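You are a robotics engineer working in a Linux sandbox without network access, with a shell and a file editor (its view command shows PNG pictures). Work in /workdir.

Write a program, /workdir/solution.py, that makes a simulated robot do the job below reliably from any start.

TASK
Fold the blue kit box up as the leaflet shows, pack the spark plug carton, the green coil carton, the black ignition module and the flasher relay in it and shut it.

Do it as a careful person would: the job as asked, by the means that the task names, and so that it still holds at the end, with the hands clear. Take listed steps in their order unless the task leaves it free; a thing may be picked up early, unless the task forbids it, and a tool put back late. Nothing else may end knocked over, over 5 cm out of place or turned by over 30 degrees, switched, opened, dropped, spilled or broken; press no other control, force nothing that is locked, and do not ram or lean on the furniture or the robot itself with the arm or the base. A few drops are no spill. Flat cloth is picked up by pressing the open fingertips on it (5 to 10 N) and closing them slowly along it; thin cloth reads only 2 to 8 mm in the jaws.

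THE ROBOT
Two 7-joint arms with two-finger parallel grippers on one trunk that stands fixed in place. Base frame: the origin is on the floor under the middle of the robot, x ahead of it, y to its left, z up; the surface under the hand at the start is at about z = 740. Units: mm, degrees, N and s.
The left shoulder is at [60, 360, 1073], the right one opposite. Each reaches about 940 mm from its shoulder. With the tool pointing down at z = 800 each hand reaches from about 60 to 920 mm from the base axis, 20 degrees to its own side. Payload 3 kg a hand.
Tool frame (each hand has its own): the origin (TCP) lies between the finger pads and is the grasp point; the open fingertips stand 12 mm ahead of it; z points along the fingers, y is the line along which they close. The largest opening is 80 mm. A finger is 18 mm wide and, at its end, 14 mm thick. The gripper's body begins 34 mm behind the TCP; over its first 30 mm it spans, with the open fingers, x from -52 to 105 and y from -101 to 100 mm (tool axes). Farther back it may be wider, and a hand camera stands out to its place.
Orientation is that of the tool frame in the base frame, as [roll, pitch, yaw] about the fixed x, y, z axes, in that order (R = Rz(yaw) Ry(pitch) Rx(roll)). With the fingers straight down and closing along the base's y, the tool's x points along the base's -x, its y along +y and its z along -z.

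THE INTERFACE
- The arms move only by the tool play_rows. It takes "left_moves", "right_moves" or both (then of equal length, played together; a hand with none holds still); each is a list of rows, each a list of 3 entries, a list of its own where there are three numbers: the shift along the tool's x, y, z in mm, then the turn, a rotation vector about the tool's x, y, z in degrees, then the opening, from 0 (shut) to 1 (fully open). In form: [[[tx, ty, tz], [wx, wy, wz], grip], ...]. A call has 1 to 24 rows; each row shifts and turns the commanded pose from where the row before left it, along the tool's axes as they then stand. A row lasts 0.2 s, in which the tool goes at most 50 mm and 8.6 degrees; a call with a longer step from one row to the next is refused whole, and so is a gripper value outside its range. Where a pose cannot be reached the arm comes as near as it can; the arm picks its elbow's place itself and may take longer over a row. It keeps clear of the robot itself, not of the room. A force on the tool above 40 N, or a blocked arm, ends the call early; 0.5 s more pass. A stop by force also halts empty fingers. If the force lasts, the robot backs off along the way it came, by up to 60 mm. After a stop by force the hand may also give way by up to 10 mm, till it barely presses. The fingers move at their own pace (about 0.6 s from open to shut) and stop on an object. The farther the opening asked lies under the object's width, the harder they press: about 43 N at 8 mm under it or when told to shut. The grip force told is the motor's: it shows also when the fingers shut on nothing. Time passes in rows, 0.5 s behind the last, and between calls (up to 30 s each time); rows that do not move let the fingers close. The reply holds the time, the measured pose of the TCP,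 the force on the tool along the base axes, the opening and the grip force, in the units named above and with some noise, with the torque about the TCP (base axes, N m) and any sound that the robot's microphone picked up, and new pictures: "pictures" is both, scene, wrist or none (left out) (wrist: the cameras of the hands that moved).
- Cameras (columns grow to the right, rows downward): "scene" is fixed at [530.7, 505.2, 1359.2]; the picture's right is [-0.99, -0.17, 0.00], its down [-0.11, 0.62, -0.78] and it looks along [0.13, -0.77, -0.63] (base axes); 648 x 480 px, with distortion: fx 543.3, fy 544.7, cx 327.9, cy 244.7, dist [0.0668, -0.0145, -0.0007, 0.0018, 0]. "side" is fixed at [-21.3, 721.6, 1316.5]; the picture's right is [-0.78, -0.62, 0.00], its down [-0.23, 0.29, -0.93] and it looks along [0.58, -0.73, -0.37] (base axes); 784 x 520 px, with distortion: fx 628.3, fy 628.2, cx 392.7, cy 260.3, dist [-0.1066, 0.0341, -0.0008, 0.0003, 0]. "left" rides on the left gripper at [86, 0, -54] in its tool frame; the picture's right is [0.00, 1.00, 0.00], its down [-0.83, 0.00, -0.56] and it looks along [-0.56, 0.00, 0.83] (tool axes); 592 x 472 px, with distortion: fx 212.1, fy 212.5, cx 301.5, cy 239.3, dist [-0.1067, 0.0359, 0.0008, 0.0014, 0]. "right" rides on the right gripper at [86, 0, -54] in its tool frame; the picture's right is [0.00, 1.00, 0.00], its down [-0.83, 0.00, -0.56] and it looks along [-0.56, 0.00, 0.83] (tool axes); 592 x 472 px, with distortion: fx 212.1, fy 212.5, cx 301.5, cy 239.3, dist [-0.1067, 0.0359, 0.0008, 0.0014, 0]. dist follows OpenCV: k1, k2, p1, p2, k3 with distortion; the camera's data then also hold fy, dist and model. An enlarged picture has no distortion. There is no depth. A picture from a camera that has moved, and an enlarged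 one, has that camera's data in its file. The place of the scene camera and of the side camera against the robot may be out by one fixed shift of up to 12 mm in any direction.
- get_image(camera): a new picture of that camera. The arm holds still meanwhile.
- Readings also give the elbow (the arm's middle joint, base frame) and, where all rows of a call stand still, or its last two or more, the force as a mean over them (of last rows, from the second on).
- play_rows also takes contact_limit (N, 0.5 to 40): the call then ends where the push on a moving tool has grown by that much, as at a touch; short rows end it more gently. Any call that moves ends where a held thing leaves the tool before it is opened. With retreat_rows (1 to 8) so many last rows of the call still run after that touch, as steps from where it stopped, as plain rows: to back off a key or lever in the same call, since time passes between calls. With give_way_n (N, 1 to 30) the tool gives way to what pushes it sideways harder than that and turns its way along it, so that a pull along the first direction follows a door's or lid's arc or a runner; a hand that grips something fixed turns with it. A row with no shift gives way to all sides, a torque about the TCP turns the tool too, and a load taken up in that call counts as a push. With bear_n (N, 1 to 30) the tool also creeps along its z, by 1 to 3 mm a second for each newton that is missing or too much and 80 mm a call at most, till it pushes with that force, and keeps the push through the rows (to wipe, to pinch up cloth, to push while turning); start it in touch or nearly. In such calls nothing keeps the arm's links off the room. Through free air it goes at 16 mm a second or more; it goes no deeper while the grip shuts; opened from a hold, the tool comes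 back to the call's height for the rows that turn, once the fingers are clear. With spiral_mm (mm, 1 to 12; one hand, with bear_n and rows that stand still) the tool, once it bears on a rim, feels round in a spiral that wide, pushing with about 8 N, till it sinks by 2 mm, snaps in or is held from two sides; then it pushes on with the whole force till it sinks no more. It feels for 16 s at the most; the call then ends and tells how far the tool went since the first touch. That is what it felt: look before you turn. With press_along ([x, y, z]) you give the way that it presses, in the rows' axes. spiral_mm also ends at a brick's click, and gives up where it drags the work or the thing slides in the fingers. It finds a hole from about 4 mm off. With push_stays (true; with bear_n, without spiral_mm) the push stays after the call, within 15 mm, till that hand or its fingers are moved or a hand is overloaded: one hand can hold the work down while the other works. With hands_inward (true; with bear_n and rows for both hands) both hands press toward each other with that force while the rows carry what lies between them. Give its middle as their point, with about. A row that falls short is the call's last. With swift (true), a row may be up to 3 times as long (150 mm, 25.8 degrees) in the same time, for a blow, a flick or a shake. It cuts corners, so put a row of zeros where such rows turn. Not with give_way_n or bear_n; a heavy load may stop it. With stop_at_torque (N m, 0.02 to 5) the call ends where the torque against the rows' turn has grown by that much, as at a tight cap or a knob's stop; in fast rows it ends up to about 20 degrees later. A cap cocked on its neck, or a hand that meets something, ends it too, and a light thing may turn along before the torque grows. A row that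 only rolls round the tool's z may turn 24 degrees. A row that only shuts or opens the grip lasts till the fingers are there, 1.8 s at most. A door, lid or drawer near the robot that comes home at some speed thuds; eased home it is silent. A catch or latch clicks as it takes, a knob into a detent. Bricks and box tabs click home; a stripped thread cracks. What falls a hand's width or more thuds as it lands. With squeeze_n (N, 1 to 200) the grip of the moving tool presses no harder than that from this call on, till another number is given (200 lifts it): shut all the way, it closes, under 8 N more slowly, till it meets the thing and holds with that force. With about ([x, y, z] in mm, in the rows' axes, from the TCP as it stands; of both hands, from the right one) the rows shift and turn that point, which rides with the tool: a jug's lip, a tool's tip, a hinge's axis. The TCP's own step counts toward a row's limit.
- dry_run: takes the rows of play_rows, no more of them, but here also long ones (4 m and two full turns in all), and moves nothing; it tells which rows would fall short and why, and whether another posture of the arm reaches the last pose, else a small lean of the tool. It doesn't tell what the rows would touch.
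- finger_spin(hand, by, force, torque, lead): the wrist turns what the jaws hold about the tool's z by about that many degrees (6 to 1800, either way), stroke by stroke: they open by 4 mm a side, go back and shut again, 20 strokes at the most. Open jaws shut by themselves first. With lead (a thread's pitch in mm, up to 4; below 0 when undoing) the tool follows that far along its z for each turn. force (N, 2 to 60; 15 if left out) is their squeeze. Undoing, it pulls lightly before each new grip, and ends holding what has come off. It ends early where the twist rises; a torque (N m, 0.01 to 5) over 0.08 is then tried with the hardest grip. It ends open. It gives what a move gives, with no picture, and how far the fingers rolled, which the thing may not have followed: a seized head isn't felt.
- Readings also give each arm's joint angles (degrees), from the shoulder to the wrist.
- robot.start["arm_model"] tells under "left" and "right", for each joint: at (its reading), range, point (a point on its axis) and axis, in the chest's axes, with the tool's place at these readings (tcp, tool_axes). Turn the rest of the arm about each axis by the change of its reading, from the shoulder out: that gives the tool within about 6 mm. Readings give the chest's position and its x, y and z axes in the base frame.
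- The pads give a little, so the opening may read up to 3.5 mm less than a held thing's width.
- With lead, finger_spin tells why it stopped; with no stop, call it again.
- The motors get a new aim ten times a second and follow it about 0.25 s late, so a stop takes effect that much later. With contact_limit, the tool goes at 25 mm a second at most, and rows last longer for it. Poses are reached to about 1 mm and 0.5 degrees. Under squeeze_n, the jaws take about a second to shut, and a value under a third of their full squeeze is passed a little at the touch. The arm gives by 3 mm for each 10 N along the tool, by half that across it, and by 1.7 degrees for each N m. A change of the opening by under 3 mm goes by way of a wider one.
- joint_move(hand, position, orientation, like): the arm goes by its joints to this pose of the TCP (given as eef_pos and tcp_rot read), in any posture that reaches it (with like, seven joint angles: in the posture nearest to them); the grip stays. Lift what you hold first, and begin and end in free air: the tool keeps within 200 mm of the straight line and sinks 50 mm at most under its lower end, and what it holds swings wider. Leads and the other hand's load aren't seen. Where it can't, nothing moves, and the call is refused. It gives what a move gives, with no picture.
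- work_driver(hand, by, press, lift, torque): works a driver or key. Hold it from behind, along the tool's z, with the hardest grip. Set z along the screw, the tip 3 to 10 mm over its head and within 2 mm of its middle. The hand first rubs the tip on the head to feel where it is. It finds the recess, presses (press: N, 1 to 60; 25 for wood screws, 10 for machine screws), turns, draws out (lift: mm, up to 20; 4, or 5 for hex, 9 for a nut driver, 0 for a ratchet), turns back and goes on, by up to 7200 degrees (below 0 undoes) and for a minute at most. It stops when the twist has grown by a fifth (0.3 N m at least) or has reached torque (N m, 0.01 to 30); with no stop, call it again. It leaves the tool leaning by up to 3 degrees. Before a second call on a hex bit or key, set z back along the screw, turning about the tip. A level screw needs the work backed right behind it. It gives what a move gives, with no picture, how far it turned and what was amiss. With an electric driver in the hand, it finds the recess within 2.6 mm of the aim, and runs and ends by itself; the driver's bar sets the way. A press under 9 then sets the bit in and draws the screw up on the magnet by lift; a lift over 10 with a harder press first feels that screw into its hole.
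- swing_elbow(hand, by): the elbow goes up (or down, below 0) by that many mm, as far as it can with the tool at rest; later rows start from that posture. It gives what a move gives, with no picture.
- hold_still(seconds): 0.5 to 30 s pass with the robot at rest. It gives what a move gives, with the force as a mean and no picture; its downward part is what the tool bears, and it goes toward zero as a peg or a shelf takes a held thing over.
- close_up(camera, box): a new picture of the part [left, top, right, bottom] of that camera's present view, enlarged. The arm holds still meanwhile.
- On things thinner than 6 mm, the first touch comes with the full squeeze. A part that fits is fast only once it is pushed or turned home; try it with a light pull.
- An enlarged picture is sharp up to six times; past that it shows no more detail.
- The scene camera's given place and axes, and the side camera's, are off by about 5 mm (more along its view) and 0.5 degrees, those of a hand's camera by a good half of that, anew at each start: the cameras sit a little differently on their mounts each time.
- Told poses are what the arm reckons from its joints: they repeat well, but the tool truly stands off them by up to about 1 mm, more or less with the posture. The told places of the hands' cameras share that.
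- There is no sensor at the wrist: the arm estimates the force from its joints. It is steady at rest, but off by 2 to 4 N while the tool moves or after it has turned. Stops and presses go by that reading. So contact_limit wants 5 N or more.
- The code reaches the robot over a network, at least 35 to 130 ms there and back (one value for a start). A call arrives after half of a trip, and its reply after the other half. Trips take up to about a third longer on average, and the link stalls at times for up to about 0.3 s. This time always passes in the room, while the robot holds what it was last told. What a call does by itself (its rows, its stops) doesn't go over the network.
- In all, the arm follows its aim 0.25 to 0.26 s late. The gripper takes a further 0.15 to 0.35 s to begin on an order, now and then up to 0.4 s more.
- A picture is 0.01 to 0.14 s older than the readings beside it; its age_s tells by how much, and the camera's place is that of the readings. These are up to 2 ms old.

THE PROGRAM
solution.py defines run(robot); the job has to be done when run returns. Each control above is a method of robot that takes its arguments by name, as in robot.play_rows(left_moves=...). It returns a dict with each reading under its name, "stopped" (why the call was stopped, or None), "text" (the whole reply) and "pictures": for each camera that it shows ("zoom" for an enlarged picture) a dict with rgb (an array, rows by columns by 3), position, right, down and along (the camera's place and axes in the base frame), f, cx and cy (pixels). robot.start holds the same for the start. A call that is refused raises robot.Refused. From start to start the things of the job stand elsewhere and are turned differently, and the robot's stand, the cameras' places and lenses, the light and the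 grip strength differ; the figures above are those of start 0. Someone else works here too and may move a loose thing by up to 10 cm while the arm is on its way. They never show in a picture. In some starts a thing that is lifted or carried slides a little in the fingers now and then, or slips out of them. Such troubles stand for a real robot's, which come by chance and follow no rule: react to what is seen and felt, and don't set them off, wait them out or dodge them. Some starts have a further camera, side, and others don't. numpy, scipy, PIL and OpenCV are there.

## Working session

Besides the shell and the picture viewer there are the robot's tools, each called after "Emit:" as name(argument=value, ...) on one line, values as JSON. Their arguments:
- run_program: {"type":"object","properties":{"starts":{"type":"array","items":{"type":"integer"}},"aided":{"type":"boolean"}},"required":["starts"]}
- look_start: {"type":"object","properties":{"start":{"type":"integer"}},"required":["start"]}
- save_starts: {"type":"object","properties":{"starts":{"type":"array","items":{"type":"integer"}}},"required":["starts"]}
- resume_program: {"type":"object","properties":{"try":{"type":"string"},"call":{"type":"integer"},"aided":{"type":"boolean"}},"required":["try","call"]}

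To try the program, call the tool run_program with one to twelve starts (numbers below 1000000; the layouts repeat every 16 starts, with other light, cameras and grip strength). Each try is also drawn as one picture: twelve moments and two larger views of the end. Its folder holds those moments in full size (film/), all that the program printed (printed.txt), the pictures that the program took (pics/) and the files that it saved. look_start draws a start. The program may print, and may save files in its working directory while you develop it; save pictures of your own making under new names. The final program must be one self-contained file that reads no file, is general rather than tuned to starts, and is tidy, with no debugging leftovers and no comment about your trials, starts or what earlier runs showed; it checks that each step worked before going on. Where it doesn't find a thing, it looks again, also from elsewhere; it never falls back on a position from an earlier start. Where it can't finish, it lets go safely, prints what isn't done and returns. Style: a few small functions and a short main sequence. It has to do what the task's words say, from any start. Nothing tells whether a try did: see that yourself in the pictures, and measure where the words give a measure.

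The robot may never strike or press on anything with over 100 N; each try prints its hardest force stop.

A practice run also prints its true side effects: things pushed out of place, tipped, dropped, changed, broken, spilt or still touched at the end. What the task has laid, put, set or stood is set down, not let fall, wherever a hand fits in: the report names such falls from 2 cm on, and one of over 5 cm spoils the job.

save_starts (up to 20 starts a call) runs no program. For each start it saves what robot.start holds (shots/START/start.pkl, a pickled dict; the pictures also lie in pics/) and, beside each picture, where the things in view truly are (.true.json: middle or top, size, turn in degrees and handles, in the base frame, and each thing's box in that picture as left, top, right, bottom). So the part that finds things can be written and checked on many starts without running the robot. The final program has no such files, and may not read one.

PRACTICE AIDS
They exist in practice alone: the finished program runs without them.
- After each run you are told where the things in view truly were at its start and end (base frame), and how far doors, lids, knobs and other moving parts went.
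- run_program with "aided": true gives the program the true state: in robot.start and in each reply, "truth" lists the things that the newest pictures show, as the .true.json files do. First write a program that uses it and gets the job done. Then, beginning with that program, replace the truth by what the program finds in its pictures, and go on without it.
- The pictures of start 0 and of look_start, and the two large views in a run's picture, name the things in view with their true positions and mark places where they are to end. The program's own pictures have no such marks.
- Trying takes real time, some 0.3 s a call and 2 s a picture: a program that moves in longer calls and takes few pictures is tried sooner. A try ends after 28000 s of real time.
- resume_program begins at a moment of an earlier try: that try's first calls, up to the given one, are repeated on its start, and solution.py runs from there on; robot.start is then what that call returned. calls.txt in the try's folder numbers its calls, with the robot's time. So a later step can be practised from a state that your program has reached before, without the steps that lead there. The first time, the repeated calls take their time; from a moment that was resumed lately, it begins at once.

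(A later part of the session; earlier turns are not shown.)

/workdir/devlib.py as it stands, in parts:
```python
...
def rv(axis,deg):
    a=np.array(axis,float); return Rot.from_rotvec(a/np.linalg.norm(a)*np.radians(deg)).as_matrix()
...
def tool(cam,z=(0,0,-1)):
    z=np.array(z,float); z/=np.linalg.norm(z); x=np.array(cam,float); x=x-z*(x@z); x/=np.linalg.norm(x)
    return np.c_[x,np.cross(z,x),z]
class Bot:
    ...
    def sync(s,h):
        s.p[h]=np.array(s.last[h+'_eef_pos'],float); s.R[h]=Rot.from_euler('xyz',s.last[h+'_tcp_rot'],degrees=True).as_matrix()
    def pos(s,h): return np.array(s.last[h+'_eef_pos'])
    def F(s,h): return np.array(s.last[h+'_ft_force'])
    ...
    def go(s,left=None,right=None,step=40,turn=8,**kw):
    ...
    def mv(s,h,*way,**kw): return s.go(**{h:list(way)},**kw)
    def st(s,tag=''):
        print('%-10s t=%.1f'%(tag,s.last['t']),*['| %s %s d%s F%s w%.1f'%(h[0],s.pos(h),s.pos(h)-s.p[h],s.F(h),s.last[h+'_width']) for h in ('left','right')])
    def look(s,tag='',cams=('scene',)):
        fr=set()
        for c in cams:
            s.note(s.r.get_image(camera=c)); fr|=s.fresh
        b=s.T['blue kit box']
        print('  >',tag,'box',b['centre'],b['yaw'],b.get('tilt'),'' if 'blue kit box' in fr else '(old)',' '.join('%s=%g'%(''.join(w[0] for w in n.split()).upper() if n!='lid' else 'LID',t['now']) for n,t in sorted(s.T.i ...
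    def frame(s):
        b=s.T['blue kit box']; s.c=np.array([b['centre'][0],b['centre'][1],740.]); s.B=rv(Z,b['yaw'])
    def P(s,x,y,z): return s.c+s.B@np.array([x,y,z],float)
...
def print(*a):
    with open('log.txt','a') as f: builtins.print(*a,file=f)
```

Emit:
run_program(starts=[8], aided=true)

```text
start 8: the program ran to its end; ended at 87 s after 45 calls; force stops 0; side effects: kit box lid is still touched; picture: runs/006_start8/film.png
truly, at the start (base frame, mm): blue kit box middle [692.0, -93.0, 741.0], turned 177.0 degrees; spark plug carton middle [876.0, -511.0, 752.0], turned -179.0 degrees; blue kit box inside top [692.0, -94.0, 742.0], turned 177.0 degrees; green coil carton middle [658.0, -501.0, 762.0], turned -29.0 degrees; black ignition module middle [590.0, 140.0, 751.0], turned 46.0 degrees; flasher relay middle [751.0, 150.0, 760.0], turned 35.0 degrees; blue kit box right front ear middle [586.0, 14.0, 741.0], turned to -0.0 degrees (shut 90.0, open 0.0); blue kit box right side middle [581.0, -87.0, 741.0], turned to -0.0 degrees (shut 90.0, open 0.0); blue kit box wall top middle [699.0, 36.0, 741.0], turned to -0.0 degrees (shut 90.0, open 0.0); blue kit box inner wall middle [700.0, 64.0, 741.0], turned to -0.0 degrees (shut 90.0, open 0.0); blue kit box front wall middle [697.0, 8.0, 741.0], turned to -0.0 degrees (shut 90.0, open 0.0); blue kit box right lid wing middle [580.0, -289.0, 741.0], turned to 0.0 degrees (shut 90.0, open 0.0); blue kit box right back ear middle [576.0, -187.0, 741.0], turned to 0.0 degrees (shut 90.0, open 0.0); blue kit box lid flap middle [678.0, -383.0, 741.0], turned to 0.0 degrees (shut 90.0, open 0.0); blue kit box lid middle [683.0, -290.0, 741.0], turned to 0.0 degrees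 (shut 90.0, open 0.0); blue kit box back wall middle [687.0, -193.0, 741.0], turned to -0.0 degrees (shut 90.0, open 0.0)
truly, at the end (base frame, mm): blue kit box middle [703.0, -95.0, 741.0], turned 175.0 degrees; spark plug carton middle [876.0, -511.0, 752.0], turned -179.0 degrees; blue kit box inside top [702.0, -96.0, 742.0], turned 175.0 degrees; green coil carton middle [658.0, -501.0, 762.0], turned -29.0 degrees; black ignition module middle [590.0, 140.0, 751.0], turned 46.0 degrees; flasher relay middle [751.0, 150.0, 760.0], turned 35.0 degrees; blue kit box back wall middle [694.0, -195.0, 741.0], turned to -0.1 degrees (shut 90.0, open 0.0); blue kit box lid middle [685.0, -292.0, 741.0], turned to 0.1 degrees (shut 90.0, open 0.0); blue kit box right side middle [591.0, -85.0, 746.0], turned to 10.4 degrees (shut 90.0, open 0.0); blue kit box right front ear middle [601.0, 16.0, 746.0], turned to -0.0 degrees (shut 90.0, open 0.0); blue kit box right lid wing middle [583.0, -286.0, 741.0], turned to 0.4 degrees (shut 90.0, open 0.0); blue kit box left lid wing middle [787.0, -304.0, 741.0], turned to 0.2 degrees (shut 90.0, open 0.0); blue kit box right back ear middle [583.0, -184.0, 746.0], turned to 1.2 degrees (shut 90.0, open 0.0); blue kit box left back ear middle [805.0, -204.0, 742.0], turned to 1.2 degrees (shut 90.0, open 0.0); blue kit box lid flap middle [677.0, -384.0, 741.0], turned to 0.0 degrees (shut 90.0, open 0.0); blue kit box front wall middle [711.0, 6.0, 741.0], turned to 0.0 degrees (shut 90.0, open 0.0)
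truly, parts that move: blue kit box right front ear turns from 90 (shut) to 0 (open) degrees: -0 at the start, -0 to -0 on the way, -0 at the end; blue kit box right side turns from 90 (shut) to 0 (open) degrees: -0 at the start, -0 to 10.4 on the way, 10.4 at the end; blue kit box wall top turns from 90 (shut) to 0 (open) degrees: -0 at the start, -0 to -0 on the way, -0 at the end; blue kit box inner wall turns from 90 (shut) to 0 (open) degrees: -0 at the start, -0 to -0 on the way, -0 at the end; blue kit box front wall turns from 90 (shut) to 0 (open) degrees: -0 at the start, -0 to -0 on the way, 0 at the end; blue kit box right lid wing turns from 90 (shut) to 0 (open) degrees: 0 at the start, 0 to 0.4 on the way, 0.4 at the end; blue kit box right back ear turns from 90 (shut) to 0 (open) degrees: 0 at the start, 0 to 1.2 on the way, 1.2 at the end; blue kit box lid flap turns from 90 (shut) to 0 (open) degrees: 0 at the start, 0 to 0 on the way, 0 at the end
```

```bash
cd /workdir; ./lg
```

```text
/workdir/runs/006_start8
above      t=4.5 | l [525.5 -34.1 765.6] d[0.7 0.1 0.6] F[ 1.   2.5 -0.1] w0.0 | r [ 684.4 -243.2  757.7] d[ 0.3 -0.4 -0.3] F[-2.9  0.8  0.5] w80.0
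bear       t=5.8 | l [525.  -33.9 766.1] d[0.2 0.3 1.1] F[ 1.2  2.2 -0.2] w0.0 | r [ 685.4 -242.6  754.2] d[0. 0. 0.] F[-9.1 -2.1 18.8] w80.0
  >  box [693.0, -93.0, 741.0] 177.0 0  
down [-0.8  0.3  0.6] [1.1, 0.49, 0.26]
x153 [-0.8  0.1  0.7] [0.61, -0.51, -0.49]
x152 [-0.4  0.3  0.7] [0.23, -0.36, 0.44]
x151 [-0.5  0.3  0.9] [0.55, -0.32, -0.15]
x150 [-0.9  0.1  1.2] [-1.23, 0.46, -0.08]
  > edge box [693.0, -93.0, 741.0] 177.0 0  
20 [-1.5  0.2 -0.3] [-2.7, 0.79, -1.47]
  > 20 box [695.0, -93.0, 749.0] 177.0 4  LID=3.6 RS=5.3
60 [0.2 0.3 0.7] [0.84, 0.5, -1.46]
  > 60 box [703.0, -95.0, 741.0] 175.0 0  LBE=1.3 RBE=1.2 RS=10.4
x110 [-0.7  0.   0.5] [0.68, 0.99, -1.36]
  > push box [703.0, -95.0, 741.0] 175.0 0  LBE=1.3 RBE=1.2 RS=10.4
  > off box [703.0, -95.0, 741.0] 175.0 0  LBE=1.2 RBE=1.2 RS=10.4
x100 [ 0.1 -0.2  0.7] [1.54, 0.85, -1.01]
  > push box [703.0, -95.0, 741.0] 175.0 0  LBE=1.2 RBE=1.2 RS=10.4
  > off box [703.0, -95.0, 741.0] 175.0 0  LBE=1.2 RBE=1.2 RS=10.4
x90 [-0.3  0.2  0.6] [0.83, 0.16, -1.6]
  > push box [703.0, -95.0, 741.0] 175.0 0  LBE=1.2 RBE=1.2 RS=10.4
  > off box [703.0, -95.0, 741.0] 175.0 0  LBE=1.2 RBE=1.2 RS=10.4
x80 [-0.4  0.6  0.7] [0.65, 0.16, -0.27]
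  > push box [703.0, -95.0, 741.0] 175.0 0  LBE=1.2 RBE=1.2 RS=10.4
  > off box [703.0, -95.0, 741.0] 175.0 0  LBE=1.2 RBE=1.2 RS=10.4
x65 [-0.3  0.5  0.5] [1.77, 0.92, -0.74]
  > push box [703.0, -95.0, 741.0] 175.0 0  LBE=1.2 RBE=1.2 RS=10.4
  > off box [703.0, -95.0, 741.0] 175.0 0  LBE=1.2 RBE=1.2 RS=10.4
x50 [ 0.1  0.2 -0.2] [0.74, 1.31, -0.74]
  > push box [703.0, -95.0, 741.0] 175.0 0  LBE=1.2 RBE=1.2 RS=10.4
  > off box [703.0, -95.0, 741.0] 175.0 0  LBE=1.2 RBE=1.2 RS=10.4
  > wait box [703.0, -95.0, 741.0] 175.0 0  LBE=1.2 RBE=1.2 RS=10.4
  > wait box [703.0, -95.0, 741.0] 175.0 0  LBE=1.2 RBE=1.2 RS=10.4
  > wait box [703.0, -95.0, 741.0] 175.0 0  LBE=1.2 RBE=1.2 RS=10.4
```

```bash
cd /workdir; cat > exp.py <<'E'
def run(robot):
    b=Bot(robot)
    def ori(side,kind,lean):
        out=Y*side
        cam={'out':out,'in':-out,'back':-X}[kind]
        return rv(X,-side*lean)@tool(cam)
    L=[('out',0),('out',20),('in',30),('in',45),('back',0),('back',20)]
    c=np.array([650,-100,900.])
    first=True
    for kr in L:
        b.mv('left',(c+[0,400,0],))
        b.mv('right',(c,tool(-X),0),(c,ori(-1,*kr),0))
        for kl in L:
            if L.index(kl)<L.index(kr): continue
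            res=[]
            for dx in (0,-100,-160):
                R0=b.R['left']; R=ori(1,*kl); p0=b.p['left']; p1=c+[dx,300,0]
                rows=[[(R0.T@(p1-p0)).tolist(),Rot.from_matrix(R0.T@R).as_rotvec(degrees=True).tolist(),0],[(R.T@[0,-60,0]).tolist(),[0,0,0],0]]
                rows+=[[(R.T@[0,-10,0]).tolist(),[0,0,0],0]]*22
                t=robot.dry_run(left_moves=rows)
                if first: print(t); first=False
                import re
                m=re.search(r'rows? (\d+)',t['text']); k=re.search(r'short by ([\d.]+)',t['text'])
                res.append((240-10*(int(m.group(1))-2),k and k.group(1),'other' in t['text']) if m else None)
            print(kr,kl,res)
E
cat devlib.py exp.py > solution.py
```

```text
(no output)
```

Emit:
run_program(starts=[8])

```text
start 8: the program ran to its end; ended at 35 s after 76 calls; force stops 0; side effects: none; picture: runs/007_start8/film.png
truly, at the start (base frame, mm): blue kit box middle [692.0, -93.0, 741.0], turned 177.0 degrees; spark plug carton middle [876.0, -511.0, 752.0], turned -179.0 degrees; blue kit box inside top [692.0, -94.0, 742.0], turned 177.0 degrees; green coil carton middle [658.0, -501.0, 762.0], turned -29.0 degrees; black ignition module middle [590.0, 140.0, 751.0], turned 46.0 degrees; flasher relay middle [751.0, 150.0, 760.0], turned 35.0 degrees; blue kit box right front ear middle [586.0, 14.0, 741.0], turned to -0.0 degrees (shut 90.0, open 0.0); blue kit box right side middle [581.0, -87.0, 741.0], turned to -0.0 degrees (shut 90.0, open 0.0); blue kit box wall top middle [699.0, 36.0, 741.0], turned to -0.0 degrees (shut 90.0, open 0.0); blue kit box inner wall middle [700.0, 64.0, 741.0], turned to -0.0 degrees (shut 90.0, open 0.0); blue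 kit box front wall middle [697.0, 8.0, 741.0], turned to -0.0 degrees (shut 90.0, open 0.0); blue kit box right lid wing middle [580.0, -289.0, 741.0], turned to 0.0 degrees (shut 90.0, open 0.0); blue kit box right back ear middle [576.0, -187.0, 741.0], turned to 0.0 degrees (shut 90.0, open 0.0); blue kit box lid flap middle [678.0, -383.0, 741.0], turned to 0.0 degrees (shut 90.0, open 0.0); blue kit box lid middle [683.0, -290.0, 741.0], turned to 0.0 degrees (shut 90.0, open 0.0); blue kit box back wall middle [687.0, -193.0, 741.0], turned to -0.0 degrees (shut 90.0, open 0.0)
truly, at the end (base frame, mm): blue kit box middle [692.0, -93.0, 741.0], turned 177.0 degrees; spark plug carton middle [876.0, -511.0, 752.0], turned -179.0 degrees; blue kit box inside top [692.0, -94.0, 742.0], turned 177.0 degrees; green coil carton middle [658.0, -501.0, 762.0], turned -29.0 degrees; black ignition module middle [590.0, 140.0, 751.0], turned 46.0 degrees; flasher relay middle [751.0, 150.0, 760.0], turned 35.0 degrees; blue kit box right side middle [581.0, -87.0, 741.0], turned to -0.0 degrees (shut 90.0, open 0.0); blue kit box back wall middle [687.0, -193.0, 741.0], turned to -0.0 degrees (shut 90.0, open 0.0); blue kit box right back ear middle [576.0, -187.0, 741.0], turned to 0.0 degrees (shut 90.0, open 0.0); blue kit box front wall middle [697.0, 8.0, 741.0], turned to -0.0 degrees (shut 90.0, open 0.0); folded blue t-shirt middle [647.0, 451.0, 769.0], turned -89.0 degrees; blue kit box right front ear middle [586.0, 14.0, 741.0], turned to -0.0 degrees (shut 90.0, open 0.0); folded blue t-shirt middle [655.0, 442.0, 749.0], turned -91.0 degrees; blue kit box wall top middle [699.0, 36.0, 741.0], turned to -0.0 degrees (shut 90.0, open 0.0); blue kit box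 left side middle [804.0, -98.0, 741.0], turned to -0.0 degrees (shut 90.0, open 0.0); blue kit box inner wall middle [700.0, 64.0, 741.0], turned to -0.0 degrees (shut 90.0, open 0.0)
truly, parts that move: blue kit box right front ear turns from 90 (shut) to 0 (open) degrees: -0 at the start, -0 to -0 on the way, -0 at the end; blue kit box right side turns from 90 (shut) to 0 (open) degrees: -0 at the start, -0 to -0 on the way, -0 at the end; blue kit box wall top turns from 90 (shut) to 0 (open) degrees: -0 at the start, -0 to -0 on the way, -0 at the end; blue kit box inner wall turns from 90 (shut) to 0 (open) degrees: -0 at the start, -0 to -0 on the way, -0 at the end; blue kit box front wall turns from 90 (shut) to 0 (open) degrees: -0 at the start, -0 to -0 on the way, -0 at the end; blue kit box right lid wing turns from 90 (shut) to 0 (open) degrees: 0 at the start, 0 to 0 on the way, 0 at the end; blue kit box right back ear turns from 90 (shut) to 0 (open) degrees: 0 at the start, 0 to 0 on the way, 0 at the end; blue kit box lid flap turns from 90 (shut) to 0 (open) degrees: 0 at the start, 0 to 0 on the way, 0 at the end
```

```bash
cd /workdir; ./lg 700
```

```text
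/workdir/runs/007_start8
{'stopped': None, 'text': 'left hand would fall short: row 17, 18, 19, 20, 21, 22, 23, 24 (row 17: the arm would meet the other arm; short by 10.0 mm and 0.0 degrees; no clear posture reaches the last pose from here; it does with the tool turned by [-30.0, 0.0, 0.0] degrees about the base axes)', 'left hand would fall short': 'row 17, 18, 19, 20, 21, 22, 23, 24 (row 17: the arm would meet the other arm; short by 10.0 mm and 0.0 degrees; no clear posture reaches the last pose from here; it does with the tool turned by [-30.0, 0.0, 0.0] degrees about the base axes)', 'pictures': {}}
('out', 0) ('out', 0) [(90, '10.0', True), (100, '13.0', True), (90, '13.0', True)]
('out', 0) ('out', 20) [(30, '10.0', True), (40, '4.0', True), (30, '7.0', True)]
('out', 0) ('in', 30) [(40, '9.0', True), None, None]
('out', 0) ('in', 45) [None, None, None]
('out', 0) ('back', 0) [(90, '10.0', True), (100, '12.0', True), (90, '12.0', True)]
('out', 0) ('back', 20) [(30, '10.0', True), (40, '9.0', True), (30, '6.0', True)]
('out', 20) ('out', 20) [None, None, None]
('out', 20) ('in', 30) [None, None, None]
('out', 20) ('in', 45) [None, None, None]
('out', 20) ('back', 0) [(30, '10.0', True), (60, '12.0', True), (50, '6.0', True)]
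('out', 20) ('back', 20) [None, None, None]
('in', 30) ('in', 30) [None, None, None]
('in', 30) ('in', 45) [None, None, None]
('in', 30) ('back', 0) [(40, '10.0', True), (70, '5.0', True), (20, '6.0', True)]
('in', 30) ('back', 20) [None, None, None]
('in', 45) ('in', 45) [None, None, None]
('in', 45) ('back', 0) [None, None, None]
('in', 45) ('back', 20) [None, None, None]
('back', 0) ('back', 0) [(90, '10.0', True), (120, '9.0', True), (110, '5.0', True)]
('back', 0) ('back', 20) [(30, '10.0', True), (60, '10.0', True), (40, '6.0', True)]
('back', 20) ('back', 20) [None, None, None]
```

View /workdir/runs/005_start8/film.png

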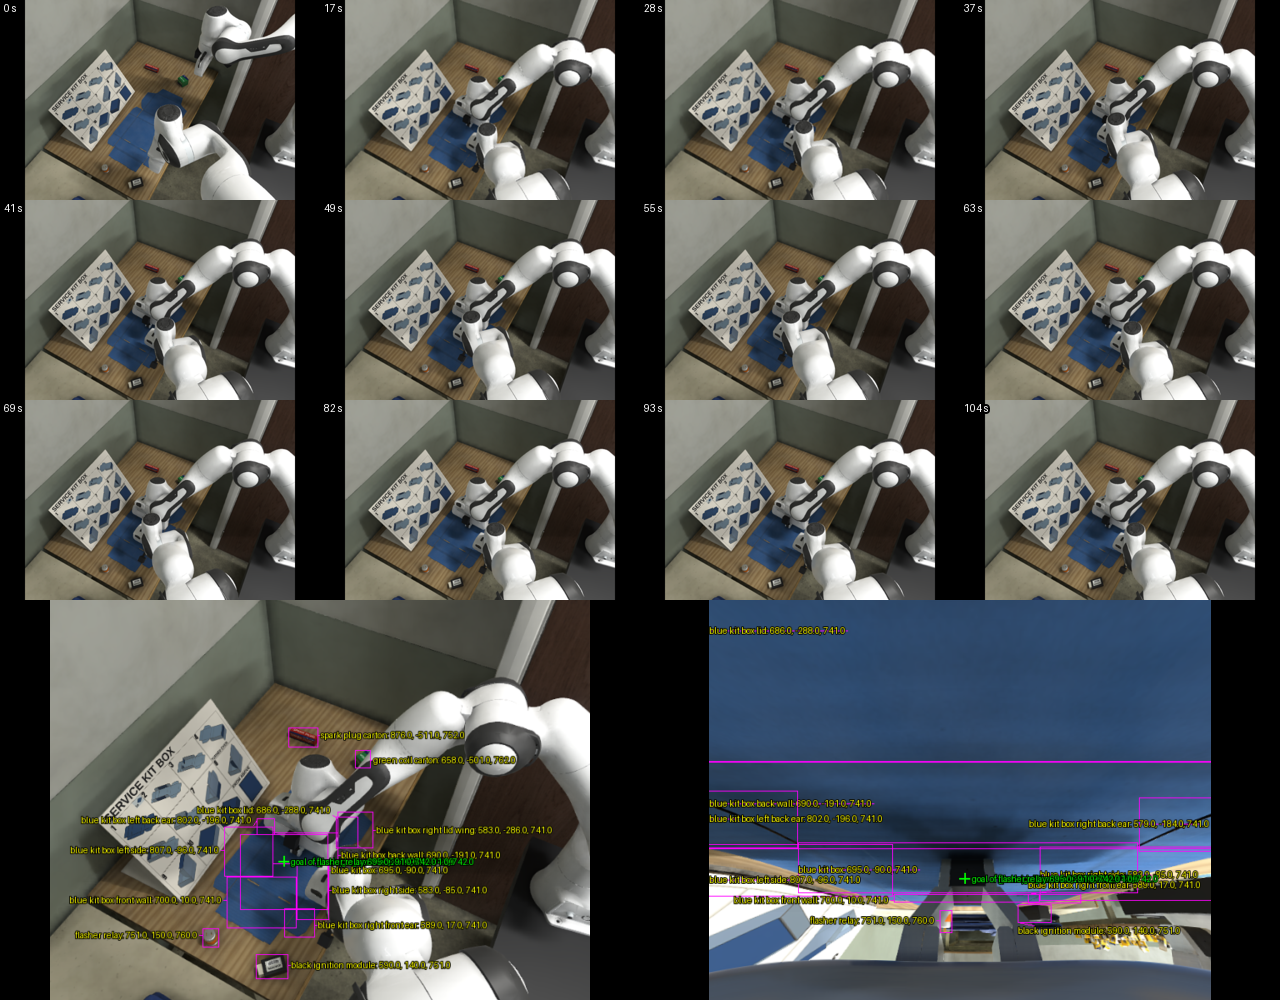

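```bash
cd /workdir; ls runs/005_start8/film; sed -n '44,50p' runs/005_start8/calls.txt | cut -c1-400
```

```text
00_0s.png
01_17s.png
02_28s.png
03_37s.png
04_41s.png
05_49s.png
06_55s.png
07_63s.png
08_69s.png
09_82s.png
10_93s.png
11_104s.png
44 49.2 s get_image
45 51.2 s play_rows
46 51.2 s get_image
47 54.8 s play_rows
48 54.8 s get_image
49 57.0 s play_rows
50 57.0 s get_image
```

```bash
cd /workdir; cat > exp.py <<'E'
def run(robot):
    b=Bot(robot)
    def ori(side,kind,lean):
        out=Y*side
        cam={'out':out,'in':-out,'back':-X}[kind]
        return rv(X,-side*lean)@tool(cam)
    c=np.array([690,-150,850.])
    for kr,kl,lim in [(('out',20),('out',0),95),(('out',0),('out',0),112),(('in',35),('out',0),105),(('in',35),('in',35),105),(('out',20),('out',20),75),(('in',45),('in',45),65)]:
        b.mv('left',(c+[0,300,0],))
        b.mv('right',(c,tool(-X),0),(c,ori(-1,*kr),0))
        b.mv('left',(None,tool(-X),0),(None,ori(1,*kl)))
        for dx in (0,-100):
            b.mv('left',(c+[dx,300,0],))
            R=b.R['left']; t=robot.dry_run(left_moves=[[(R.T@[0,-10,0]).tolist(),[0,0,0],0]]*24)['text']
            b.mv('left',(c+[dx,lim,0],),step=10)
            print(kr,kl,b.pos('left')-b.pos('right'),t[:40],b.last['left_joint angles'],b.last['right_joint angles'])
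        robot.get_image(camera='side')
E
cat devlib.py exp.py > solution.py
```

```text
(no output)
```

Emit:
run_program(starts=[8], aided=true)

```text
start 8: the program ran to its end; ended at 151 s after 62 calls; force stops 0; side effects: none; picture: runs/008_start8/film.png
truly, at the start (base frame, mm): blue kit box middle [692.0, -93.0, 741.0], turned 177.0 degrees; spark plug carton middle [876.0, -511.0, 752.0], turned -179.0 degrees; blue kit box inside top [692.0, -94.0, 742.0], turned 177.0 degrees; green coil carton middle [658.0, -501.0, 762.0], turned -29.0 degrees; black ignition module middle [590.0, 140.0, 751.0], turned 46.0 degrees; flasher relay middle [751.0, 150.0, 760.0], turned 35.0 degrees; blue kit box right front ear middle [586.0, 14.0, 741.0], turned to -0.0 degrees (shut 90.0, open 0.0); blue kit box right side middle [581.0, -87.0, 741.0], turned to -0.0 degrees (shut 90.0, open 0.0); blue kit box wall top middle [699.0, 36.0, 741.0], turned to -0.0 degrees (shut 90.0, open 0.0); blue kit box inner wall middle [700.0, 64.0, 741.0], turned to -0.0 degrees (shut 90.0, open 0.0); blue kit box front wall middle [697.0, 8.0, 741.0], turned to -0.0 degrees (shut 90.0, open 0.0); blue kit box right lid wing middle [580.0, -289.0, 741.0], turned to 0.0 degrees (shut 90.0, open 0.0); blue kit box right back ear middle [576.0, -187.0, 741.0], turned to 0.0 degrees (shut 90.0, open 0.0); blue kit box lid flap middle [678.0, -383.0, 741.0], turned to 0.0 degrees (shut 90.0, open 0.0); blue kit box lid middle [683.0, -290.0, 741.0], turned to 0.0 degrees (shut 90.0, open 0.0); blue kit box back wall middle [687.0, -193.0, 741.0], turned to -0.0 degrees (shut 90.0, open 0.0)
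truly, at the end (base frame, mm): blue kit box middle [692.0, -93.0, 741.0], turned 177.0 degrees; spark plug carton middle [876.0, -511.0, 752.0], turned -179.0 degrees; blue kit box inside top [692.0, -94.0, 742.0], turned 177.0 degrees; green coil carton middle [658.0, -501.0, 762.0], turned -29.0 degrees; black ignition module middle [590.0, 140.0, 751.0], turned 46.0 degrees; flasher relay middle [751.0, 150.0, 760.0], turned 35.0 degrees; blue kit box right side middle [581.0, -87.0, 741.0], turned to -0.0 degrees (shut 90.0, open 0.0); blue kit box back wall middle [687.0, -193.0, 741.0], turned to -0.0 degrees (shut 90.0, open 0.0); blue kit box right front ear middle [586.0, 14.0, 741.0], turned to -0.0 degrees (shut 90.0, open 0.0); blue kit box right back ear middle [576.0, -187.0, 741.0], turned to 0.0 degrees (shut 90.0, open 0.0); blue kit box left back ear middle [799.0, -198.0, 741.0], turned to 0.0 degrees (shut 90.0, open 0.0); blue kit box left side middle [804.0, -98.0, 741.0], turned to -0.0 degrees (shut 90.0, open 0.0); blue kit box lid middle [683.0, -290.0, 741.0], turned to 0.0 degrees (shut 90.0, open 0.0); blue kit box front wall middle [697.0, 8.0, 741.0], turned to -0.0 degrees (shut 90.0, open 0.0); blue kit box wall top middle [699.0, 36.0, 741.0], turned to -0.0 degrees (shut 90.0, open 0.0); blue kit box left lid wing middle [785.0, -299.0, 741.0], turned to 0.0 degrees (shut 90.0, open 0.0)
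truly, parts that move: blue kit box right front ear turns from 90 (shut) to 0 (open) degrees: -0 at the start, -0 to -0 on the way, -0 at the end; blue kit box right side turns from 90 (shut) to 0 (open) degrees: -0 at the start, -0 to -0 on the way, -0 at the end; blue kit box wall top turns from 90 (shut) to 0 (open) degrees: -0 at the start, -0 to -0 on the way, -0 at the end; blue kit box inner wall turns from 90 (shut) to 0 (open) degrees: -0 at the start, -0 to -0 on the way, -0 at the end; blue kit box front wall turns from 90 (shut) to 0 (open) degrees: -0 at the start, -0 to -0 on the way, -0 at the end; blue kit box right lid wing turns from 90 (shut) to 0 (open) degrees: 0 at the start, 0 to 0 on the way, 0 at the end; blue kit box right back ear turns from 90 (shut) to 0 (open) degrees: 0 at the start, 0 to 0 on the way, 0 at the end; blue kit box lid flap turns from 90 (shut) to 0 (open) degrees: 0 at the start, 0 to 0 on the way, 0 at the end
```

```bash
cd /workdir; ./lg 700 | grep -v "out of reach"
```

```text
/workdir/runs/008_start8
('out', 20) ('out', 0) [ 0.  95.2 -1.2] every row is in reach [20.8, 54.1, 18.6, 70.8, -17.8, 57.8, -48.2] [-19.7, 42.5, 38.0, 105.4, -8.4, 35.5, -73.8]
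('out', 20) ('out', 0) [-99.9  93.8  -0.6] left hand would fall short: row 23, 24 ( [19.9, 39.8, 20.8, 97.5, -18.4, 46.1, -40.7] [-19.6, 42.6, 38.0, 105.3, -8.4, 35.4, -73.8]
('out', 0) ('out', 0) [  0.5 111.5  -1.7] left hand would fall short: row 21, 22,  [0.6, 63.7, 49.6, 71.9, -48.4, 65.6, -36.6] [-1.3, 38.5, 22.0, 100.0, -18.9, 45.3, -60.1]
('out', 0) ('out', 0) [-99.8 122.4  -0.7] left hand would fall short: row 18, 19,  [-9.0, 51.9, 53.4, 99.4, -49.7, 55.6, -25.5] [-1.3, 38.5, 22.0, 100.0, -18.9, 45.3, -60.2]
('in', 35) ('out', 0) [ -0.7 103.6  -0.4] every row is in reach [2.1, 64.0, 49.2, 70.4, -48.1, 66.3, -36.8] [3.3, 36.3, 10.7, 104.3, 44.7, 41.5, 66.9]
('in', 35) ('out', 0) [-100.8  102.4   -0.6] every row is in reach [-6.5, 53.8, 53.8, 96.3, -50.7, 57.4, -24.4] [3.3, 36.3, 10.7, 104.2, 44.7, 41.5, 66.9]
('in', 35) ('in', 35) [ -1.  102.1  -1.3] every row is in reach [-1.3, 53.8, 37.4, 90.6, 7.1, 29.5, 103.5] [2.0, 36.5, 12.1, 104.2, 43.7, 41.3, 67.4]
('in', 35) ('in', 35) [-100.9  102.3   -1.4] every row is in reach [-5.8, 43.7, 42.8, 113.4, 13.1, 16.5, 101.6] [2.0, 36.5, 12.1, 104.2, 43.7, 41.3, 67.3]
('out', 20) ('out', 20) [-0.5 71.5 -0.4] every row is in reach [-5.0, 66.8, 53.8, 77.7, -41.2, 47.7, -42.0] [-19.2, 42.3, 37.5, 105.4, -7.7, 35.2, -74.4]
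('out', 20) ('out', 20) [-101.    71.9    0.6] every row is in reach [-12.0, 56.7, 55.2, 102.1, -45.4, 36.5, -30.1] [-19.2, 42.3, 37.5, 105.4, -7.7, 35.2, -74.3]
('in', 45) ('in', 45) [ 0.1 63.5  2.4] every row is in reach [-1.0, 58.6, 41.4, 87.1, 18.3, 26.6, 93.0] [-3.5, 38.4, 15.8, 103.4, 53.1, 45.7, 58.0]
('in', 45) ('in', 45) [-100.2   63.1    1.9] every row is in reach [-7.2, 50.6, 48.8, 109.8, 25.1, 12.9, 88.4] [-3.3, 38.4, 15.7, 103.4, 52.9, 45.6, 58.2]
```

```bash
cd /workdir; cat > exp.py <<'E'
def run(robot):
    b=Bot(robot); b.frame(); P=b.P; B=b.B
    RR=B@rv(X,-30)@tool(-Y); RL=B@tool(-Y)
    b.go(left=[(P(170,-50,150),RL,0)],right=[(P(-55,60,150),RR,0.3)])
    b.go(left=[(P(170,-50,25),)],right=[(P(-55,60,20),)]); b.st('above')
    def s(tag): print(tag,b.pos('left')-b.p['left'],b.last.get('left_mean force',b.F('left')))
    b.mv('right',*[(None,)]*4,bear_n=20,push_stays=True,press_along=(RR.T@-Z).tolist()); b.st('bear'); b.look(); b.frame()
    b.mv('left',(P(160,-50,12.),),(None,),(None,),step=3); s('down')
    for x in (151,149):
        b.mv('left',(P(x,-50,12.),),(None,),(None,),step=3); s('x%d'%x)
    def arc(a,r=49): return P(86+14+r*np.cos(np.radians(a)),-50,12.5+r*np.sin(np.radians(a)))
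    b.mv('left',*[(arc(a),) for a in range(2,21,2)],(None,),(None,)); s('20'); b.look('20')
    b.mv('left',*[(arc(a,49-(a-20)*.3),) for a in range(25,61,5)],(None,),(None,)); s('60'); b.look('60')
    for x in (110,100,90,80,65,50):
        b.mv('left',(P(x,-50,42 if x>60 else 22),),(None,),(None,),step=5); s('x%d'%x); b.look('push',('scene','side'))
        b.mv('left',(P(x+30,-50,42),),(P(160,-50,42),),(None,),(None,),step=15); b.look('off')
    for k in range(3):
        robot.hold_still(seconds=10); b.look('wait')
E
cat devlib.py exp.py > solution.py
```

```text
(no output)
```

Emit:
run_program(starts=[8], aided=true)

```text
start 8: the program ran to its end; ended at 85 s after 48 calls; force stops 0; side effects: kit box is still touched; picture: runs/009_start8/film.png
truly, at the start (base frame, mm): blue kit box middle [692.0, -93.0, 741.0], turned 177.0 degrees; spark plug carton middle [876.0, -511.0, 752.0], turned -179.0 degrees; blue kit box inside top [692.0, -94.0, 742.0], turned 177.0 degrees; green coil carton middle [658.0, -501.0, 762.0], turned -29.0 degrees; black ignition module middle [590.0, 140.0, 751.0], turned 46.0 degrees; flasher relay middle [751.0, 150.0, 760.0], turned 35.0 degrees; blue kit box right front ear middle [586.0, 14.0, 741.0], turned to -0.0 degrees (shut 90.0, open 0.0); blue kit box right side middle [581.0, -87.0, 741.0], turned to -0.0 degrees (shut 90.0, open 0.0); blue kit box wall top middle [699.0, 36.0, 741.0], turned to -0.0 degrees (shut 90.0, open 0.0); blue kit box inner wall middle [700.0, 64.0, 741.0], turned to -0.0 degrees (shut 90.0, open 0.0); blue kit box front wall middle [697.0, 8.0, 741.0], turned to -0.0 degrees (shut 90.0, open 0.0); blue kit box right lid wing middle [580.0, -289.0,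 741.0], turned to 0.0 degrees (shut 90.0, open 0.0); blue kit box right back ear middle [576.0, -187.0, 741.0], turned to 0.0 degrees (shut 90.0, open 0.0); blue kit box lid flap middle [678.0, -383.0, 741.0], turned to 0.0 degrees (shut 90.0, open 0.0); blue kit box lid middle [683.0, -290.0, 741.0], turned to 0.0 degrees (shut 90.0, open 0.0); blue kit box back wall middle [687.0, -193.0, 741.0], turned to -0.0 degrees (shut 90.0, open 0.0)
truly, at the end (base frame, mm): blue kit box middle [695.0, -93.0, 741.0], turned 177.0 degrees; spark plug carton middle [876.0, -511.0, 752.0], turned -179.0 degrees; blue kit box inside top [695.0, -94.0, 742.0], turned 177.0 degrees; green coil carton middle [658.0, -501.0, 762.0], turned -29.0 degrees; black ignition module middle [590.0, 140.0, 751.0], turned 46.0 degrees; flasher relay middle [751.0, 150.0, 760.0], turned 35.0 degrees; blue kit box back wall middle [690.0, -193.0, 741.0], turned to 0.2 degrees (shut 90.0, open 0.0); blue kit box left back ear middle [802.0, -198.0, 741.0], turned to 0.3 degrees (shut 90.0, open 0.0); blue kit box right side middle [583.0, -87.0, 741.0], turned to 0.0 degrees (shut 90.0, open 0.0); blue kit box right front ear middle [589.0, 14.0, 741.0], turned to -0.0 degrees (shut 90.0, open 0.0); blue kit box left side middle [807.0, -98.0, 741.0], turned to 0.2 degrees (shut 90.0, open 0.0); blue kit box lid middle [685.0, -290.0, 741.0], turned to -0.1 degrees (shut 90.0, open 0.0); blue kit box left lid wing middle [788.0, -299.0, 741.0], turned to 0.0 degrees (shut 90.0, open 0.0); blue kit box right back ear middle [579.0, -187.0, 741.0], turned to 0.1 degrees (shut 90.0, open 0.0); blue kit box front wall middle [700.0, 8.0, 741.0], turned to -0.0 degrees (shut 90.0, open 0.0);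 blue kit box left front ear middle [812.0, 3.0, 741.0], turned to -0.0 degrees (shut 90.0, open 0.0)
truly, parts that move: blue kit box right front ear turns from 90 (shut) to 0 (open) degrees: -0 at the start, -0 to -0 on the way, -0 at the end; blue kit box right side turns from 90 (shut) to 0 (open) degrees: -0 at the start, -0 to -0 on the way, 0 at the end; blue kit box wall top turns from 90 (shut) to 0 (open) degrees: -0 at the start, -0 to -0 on the way, -0 at the end; blue kit box inner wall turns from 90 (shut) to 0 (open) degrees: -0 at the start, -0 to -0 on the way, -0 at the end; blue kit box front wall turns from 90 (shut) to 0 (open) degrees: -0 at the start, -0 to -0 on the way, -0 at the end; blue kit box right lid wing turns from 90 (shut) to 0 (open) degrees: 0 at the start, 0 to 0 on the way, 0 at the end; blue kit box right back ear turns from 90 (shut) to 0 (open) degrees: 0 at the start, 0 to 0.1 on the way, 0.1 at the end; blue kit box lid flap turns from 90 (shut) to 0 (open) degrees: 0 at the start, 0 to 0 on the way, 0 at the end
```

```bash
cd /workdir; ./lg
```

```text
/workdir/runs/009_start8
above      t=4.5 | l [524.8 -35.1 765.8] d[-0.  -0.9  0.8] F[0.9 1.9 0.3] w0.0 | r [ 744.3 -155.4  761.7] d[0.5 0.4 1.7] F[ 2.  -2.8  1.3] w23.6
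bear       t=5.9 | l [524.5 -34.4 766. ] d[-0.3 -0.2  1. ] F[ 1.5  1.7 -0.4] w0.0 | r [ 744.9 -155.5  756.9] d[0. 0. 0.] F[-3.4 -2.9 18.9] w23.6
  >  box [693.0, -93.0, 741.0] 177.0 0  
down [-0.7 -0.1  0.6] [1.05, 0.4, 0.11]
x151 [-0.5 -0.2  0.9] [0.72, -0.56, -0.95]
x149 [-1.4 -0.1  1. ] [-2.71, 0.32, 1.43]
20 [-0.8  0.2  0.8] [0.1, 0.5, 0.06]
  > 20 box [694.0, -93.0, 741.0] 177.0 0  
60 [0.  0.2 0.8] [1.0, 1.12, -0.64]
  > 60 box [694.0, -93.0, 741.0] 177.0 0  
x110 [-0.7  0.3  0.5] [0.33, 0.79, -0.61]
  > push box [694.0, -93.0, 741.0] 177.0 0  
  > off box [695.0, -93.0, 741.0] 177.0 0  
x100 [-0.7 -0.2  1. ] [0.99, 0.6, -0.93]
  > push box [695.0, -93.0, 741.0] 177.0 0  
  > off box [695.0, -93.0, 741.0] 177.0 0  
x90 [-0.5 -0.1  0.3] [1.76, 0.55, -0.03]
  > push box [695.0, -93.0, 741.0] 177.0 0  
  > off box [695.0, -93.0, 741.0] 177.0 0  
x80 [-0.8  0.1  0.5] [1.12, 1.55, 0.35]
  > push box [695.0, -93.0, 741.0] 177.0 0  
  > off box [695.0, -93.0, 741.0] 177.0 0  
x65 [-0.8 -0.2  0.7] [0.14, 0.52, -1.86]
  > push box [695.0, -93.0, 741.0] 177.0 0  
  > off box [695.0, -93.0, 741.0] 177.0 0  
x50 [-0.4  0.3  0.3] [0.83, 1.13, -1.48]
  > push box [695.0, -93.0, 741.0] 177.0 0  
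  > off box [695.0, -93.0, 741.0] 177.0 0  
  > wait box [695.0, -93.0, 741.0] 177.0 0  
  > wait box [695.0, -93.0, 741.0] 177.0 0  
  > wait box [695.0, -93.0, 741.0] 177.0 0  
```

```bash
cd /workdir; cat > exp.py <<'E'
def run(robot):
    b=Bot(robot); b.frame(); P=b.P; B=b.B
    RR=B@rv(X,-30)@tool(-Y); RL=B@tool(-Y)
    b.go(left=[(P(170,-50,150),RL,0)],right=[(P(-55,60,150),RR,0.3)])
    b.go(left=[(P(170,-50,25),)],right=[(P(-55,60,20),)]); b.st('above')
    def s(tag): print(tag,b.pos('left')-b.p['left'],b.last.get('left_mean force',b.F('left')))
    for a in (15,-15,0):
        b.mv('left',(P(165,-50,25),B@rv(Y,a)@tool(-Y)),(P(165,-50,10.+abs(a)/6),None,None,3),(None,),(None,)); print(a,b.pos('left'),b.F('left'))
    b.mv('right',*[(None,)]*4,bear_n=25,push_stays=True,press_along=(RR.T@-Z).tolist()); b.st('bear'); b.look(); b.frame()
    b.mv('left',(P(160,-50,20.),)); b.sync('left')
    b.mv('left',(P(160,-50,11.),B@rv(Y,-3)@tool(-Y)),(None,),(None,),step=3); s('down')
    for x in (151,149,147):
        b.mv('left',(P(x,-50,11.),),(None,),(None,),step=3); s('x%d'%x)
    def arc(a,r=47): return P(86+14+r*np.cos(np.radians(a)),-50,12.5+r*np.sin(np.radians(a)))
    b.mv('left',*[(arc(a),) for a in range(2,21,2)],(None,),(None,)); s('20'); b.look('20')
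    b.mv('left',*[(arc(a,47-(a-20)*.25),) for a in range(25,61,5)],(None,),(None,)); s('60'); b.look('60')
    if b.T['right side']['now']<5: return
    for x in (110,100,90,80,65,50):
        b.mv('left',(P(x,-50,42 if x>60 else 22),),(None,),(None,),step=5); s('x%d'%x); b.look('push',('scene','side'))
        b.mv('left',(P(x+30,-50,42),),(P(160,-50,42),),(None,),(None,),step=15); b.look('off')
    for k in range(3):
        robot.hold_still(seconds=10); b.look('wait')
E
cat devlib.py exp.py > solution.py
```

```text
(no output)
```

Emit:
run_program(starts=[8], aided=true)

```text
start 8: the program ran to its end; ended at 95 s after 53 calls; force stops 0; side effects: kit box is still touched; picture: runs/010_start8/film.png
truly, at the start (base frame, mm): blue kit box middle [692.0, -93.0, 741.0], turned 177.0 degrees; spark plug carton middle [876.0, -511.0, 752.0], turned -179.0 degrees; blue kit box inside top [692.0, -94.0, 742.0], turned 177.0 degrees; green coil carton middle [658.0, -501.0, 762.0], turned -29.0 degrees; black ignition module middle [590.0, 140.0, 751.0], turned 46.0 degrees; flasher relay middle [751.0, 150.0, 760.0], turned 35.0 degrees; blue kit box right front ear middle [586.0, 14.0, 741.0], turned to -0.0 degrees (shut 90.0, open 0.0); blue kit box right side middle [581.0, -87.0, 741.0], turned to -0.0 degrees (shut 90.0, open 0.0); blue kit box wall top middle [699.0, 36.0, 741.0], turned to -0.0 degrees (shut 90.0, open 0.0); blue kit box inner wall middle [700.0, 64.0, 741.0], turned to -0.0 degrees (shut 90.0, open 0.0); blue kit box front wall middle [697.0, 8.0, 741.0], turned to -0.0 degrees (shut 90.0, open 0.0); blue kit box right lid wing middle [580.0, -289.0, 741.0], turned to 0.0 degrees (shut 90.0, open 0.0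); blue kit box right back ear middle [576.0, -187.0, 741.0], turned to 0.0 degrees (shut 90.0, open 0.0); blue kit box lid flap middle [678.0, -383.0, 741.0], turned to 0.0 degrees (shut 90.0, open 0.0); blue kit box lid middle [683.0, -290.0, 741.0], turned to 0.0 degrees (shut 90.0, open 0.0); blue kit box back wall middle [687.0, -193.0, 741.0], turned to -0.0 degrees (shut 90.0, open 0.0)
truly, at the end (base frame, mm): blue kit box middle [700.0, -93.0, 741.0], turned 176.0 degrees; spark plug carton middle [876.0, -511.0, 752.0], turned -179.0 degrees; blue kit box inside top [699.0, -94.0, 742.0], turned 176.0 degrees; green coil carton middle [658.0, -501.0, 762.0], turned -29.0 degrees; black ignition module middle [590.0, 140.0, 751.0], turned 46.0 degrees; flasher relay middle [751.0, 150.0, 760.0], turned 35.0 degrees; blue kit box back wall middle [692.0, -194.0, 741.0], turned to 0.3 degrees (shut 90.0, open 0.0); blue kit box left back ear middle [804.0, -201.0, 741.0], turned to 0.3 degrees (shut 90.0, open 0.0); blue kit box right side middle [588.0, -85.0, 745.0], turned to 8.1 degrees (shut 90.0, open 0.0); blue kit box left side middle [811.0, -101.0, 741.0], turned to 0.3 degrees (shut 90.0, open 0.0); blue kit box right front ear middle [596.0, 16.0, 745.0], turned to -0.0 degrees (shut 90.0, open 0.0); blue kit box lid middle [685.0, -290.0, 741.0], turned to -0.2 degrees (shut 90.0, open 0.0); blue kit box left lid wing middle [787.0, -301.0, 741.0], turned to 0.0 degrees (shut 90.0, open 0.0); blue kit box right back ear middle [581.0, -185.0, 745.0], turned to 0.1 degrees (shut 90.0, open 0.0); blue kit box front wall middle [707.0, 7.0, 741.0], turned to 0.1 degrees (shut 90.0, open 0.0); blue kit box left front ear middle [818.0, 0.0, 741.0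], turned to -0.0 degrees (shut 90.0, open 0.0)
truly, parts that move: blue kit box right front ear turns from 90 (shut) to 0 (open) degrees: -0 at the start, -0 to -0 on the way, -0 at the end; blue kit box right side turns from 90 (shut) to 0 (open) degrees: -0 at the start, -0 to 14.3 on the way, 8.1 at the end; blue kit box wall top turns from 90 (shut) to 0 (open) degrees: -0 at the start, -0 to -0 on the way, -0 at the end; blue kit box inner wall turns from 90 (shut) to 0 (open) degrees: -0 at the start, -0 to -0 on the way, -0 at the end; blue kit box front wall turns from 90 (shut) to 0 (open) degrees: -0 at the start, -0 to 0.2 on the way, 0.1 at the end; blue kit box right lid wing turns from 90 (shut) to 0 (open) degrees: 0 at the start, 0 to 0 on the way, 0 at the end; blue kit box right back ear turns from 90 (shut) to 0 (open) degrees: 0 at the start, 0 to 0.1 on the way, 0.1 at the end; blue kit box lid flap turns from 90 (shut) to 0 (open) degrees: 0 at the start, 0 to 0 on the way, 0 at the end
```

```bash
cd /workdir; ./lg
```

```text
/workdir/runs/010_start8
above      t=4.5 | l [524.8 -35.1 765.8] d[-0.  -0.9  0.8] F[0.9 1.9 0.3] w0.0 | r [ 744.3 -155.4  761.7] d[0.5 0.4 1.7] F[ 2.  -2.8  1.3] w23.6
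15 [529.8 -34.6 755.5] [1.2 1.2 4.6]
-15 [529.6 -34.2 755.6] [-0.9  0.8  3.9]
0 [530.3 -34.3 752.7] [0.4 0.2 2.7]
bear       t=13.3 | l [530.3 -34.2 752.7] d[0.5 0.2 2.7] F[ 2.3 -0.7  2.3] w0.0 | r [ 744.7 -155.1  756.9] d[0. 0. 0.] F[-6.2 -3.9 25.3] w23.6
  >  box [693.0, -93.0, 741.0] 177.0 0  
down [0.1 0.2 2.2] [-1.31, 4.05, 4.62]
x151 [-0.9 -0.4  2.3] [-5.85, 1.45, 7.1]
x149 [-0.9 -0.   2.3] [-6.28, 2.02, 7.56]
x147 [-2.2 -0.   2.4] [-10.06, 4.02, 9.56]
20 [-0.7  0.9 -2.3] [-3.67, 2.02, -1.79]
  > 20 box [696.0, -92.0, 741.0] 177.0 0  RS=14.3
60 [0.7 0.5 0.1] [0.53, 0.52, -0.85]
  > 60 box [700.0, -94.0, 741.0] 176.0 0  RS=8.1
x110 [0.5 0.4 0.1] [1.22, 0.67, -1.12]
  > push box [700.0, -94.0, 741.0] 176.0 0  RS=8.1
  > off box [700.0, -94.0, 741.0] 176.0 0  RS=8.1
x100 [ 0.4  0.2 -0.3] [0.03, 0.51, -1.02]
  > push box [700.0, -94.0, 741.0] 176.0 0  RS=8.1
  > off box [700.0, -94.0, 741.0] 176.0 0  RS=8.1
x90 [1.1 0.2 1. ] [1.18, 0.52, -1.34]
  > push box [700.0, -94.0, 741.0] 176.0 0  RS=8.1
  > off box [700.0, -94.0, 741.0] 176.0 0  RS=8.1
x80 [ 0.9 -0.3  1.2] [1.3, 1.49, -0.26]
  > push box [700.0, -94.0, 741.0] 176.0 0  RS=8.1
  > off box [700.0, -93.0, 741.0] 176.0 0  RS=8.1
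x65 [1.  0.2 1.8] [1.24, 0.69, -0.99]
  > push box [700.0, -93.0, 741.0] 176.0 0  RS=8.1
  > off box [700.0, -93.0, 741.0] 176.0 0  RS=8.1
x50 [0.5 0.3 1.8] [0.85, 0.5, -0.53]
  > push box [700.0, -93.0, 741.0] 176.0 0  RS=8.1
  > off box [700.0, -93.0, 741.0] 176.0 0  RS=8.1
  > wait box [700.0, -93.0, 741.0] 176.0 0  RS=8.1
  > wait box [700.0, -93.0, 741.0] 176.0 0  RS=8.1
  > wait box [700.0, -93.0, 741.0] 176.0 0  RS=8.1
```

```bash
cd /workdir; cat > exp.py <<'E'
def run(robot):
    b=Bot(robot); b.frame(); P=b.P; B=b.B; h='right'
    R0=B@tool(Y); rad=np.radians; N=[(None,)]
    b.go(right=[(P(100,0,150),R0,1)],left=[([500,350,1050],)])
    def s(tag): print(tag,b.B.T@(b.pos(h)-b.p[h]),b.B.T@b.F(h),np.round(b.B.T@b.last[h+'_moment'],2).tolist(),b.last[h+'_width'],b.last[h+'_finger_force'])
    def pose(uq,phi,w,press,g):
        e=np.array([np.cos(rad(phi)),0,np.sin(rad(phi))]); n=np.array([-e[2],0,e[0]])
        return (P(*(np.array([86+uq,0,1.5-press])+(14+w/2)*e+12.5*n)),b.B@rv(Y,-phi)@tool(Y),g)
    th=0
    for top in (12,25,35):
        b.frame()
        uq=52.5*np.cos(rad(th))+4-94
        b.mv(h,pose(uq,-1,80,-35,1),pose(uq,-1,80,-5,1),pose(uq,-1,80,1,1)+(3,),*N*2); s('down')
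        b.mv(h,(None,None,.9),*N*3,squeeze_n=10); s('near'); w=b.last[h+'_width']; uq+=(80-w)/2
        b.mv(h,pose(uq,0,w,7,.9)+(3,),*N*2); s('press')
        b.mv(h,(None,None,0),*N*3,squeeze_n=10); s('squeeze'); w0=b.last[h+'_width']
        hh=52.5*np.sin(rad(th)); way=[]
        for t in np.arange(th+3,90,3):
            d=52.5*np.array([np.cos(rad(t)),np.sin(rad(t))])-[52.5*np.cos(rad(th))-w0-14,0]
            L=np.sqrt(d@d-hh*hh); phi=np.degrees(np.arctan2(d[1],d[0])-np.arctan2(hh,L))
            if phi>top: break
            way.append(pose(uq,phi,L-14,7,0))
        b.mv(h,*way); s('rock %d'%(t-3)); b.look('held',('side',))
        b.mv(h,pose(uq,0,L-14,2,0),pose(uq,0,L-14,-1,1),*N*3,pose(uq,0,80,-50,1)); b.look('free',('side',))
        th=b.T['right side']['now']
    def wall(t,r,g): return (P(86+r*np.cos(rad(t)),0,1+r*np.sin(rad(t))),b.B@rv(Y,90-t)@tool(Y),g)
    if th<25: return
    for t in (70,90,105,122):
        b.frame(); t0=max(th,58); p=wall(th,46,0)[0]; R=wall(t0,46,0)[1]
        b.mv(h,(p-40*R[:,2],R,.4),(p,R,.4),(p,R,0),*N*4,squeeze_n=200); s('pinch')
        b.mv(h,*[wall(a,45,0) for a in np.linspace(t0,t,12)],*N*2); s('bent %d'%t); b.look('held',('side',))
        b.mv(h,(None,None,1),*N*3,wall(t,90,1)); b.look('free',('side',)); th=b.T['right side']['now']
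    for k in range(2):
        robot.hold_still(seconds=15); b.look('wait')
E
cat devlib.py exp.py > solution.py
```

```text
(no output)
```

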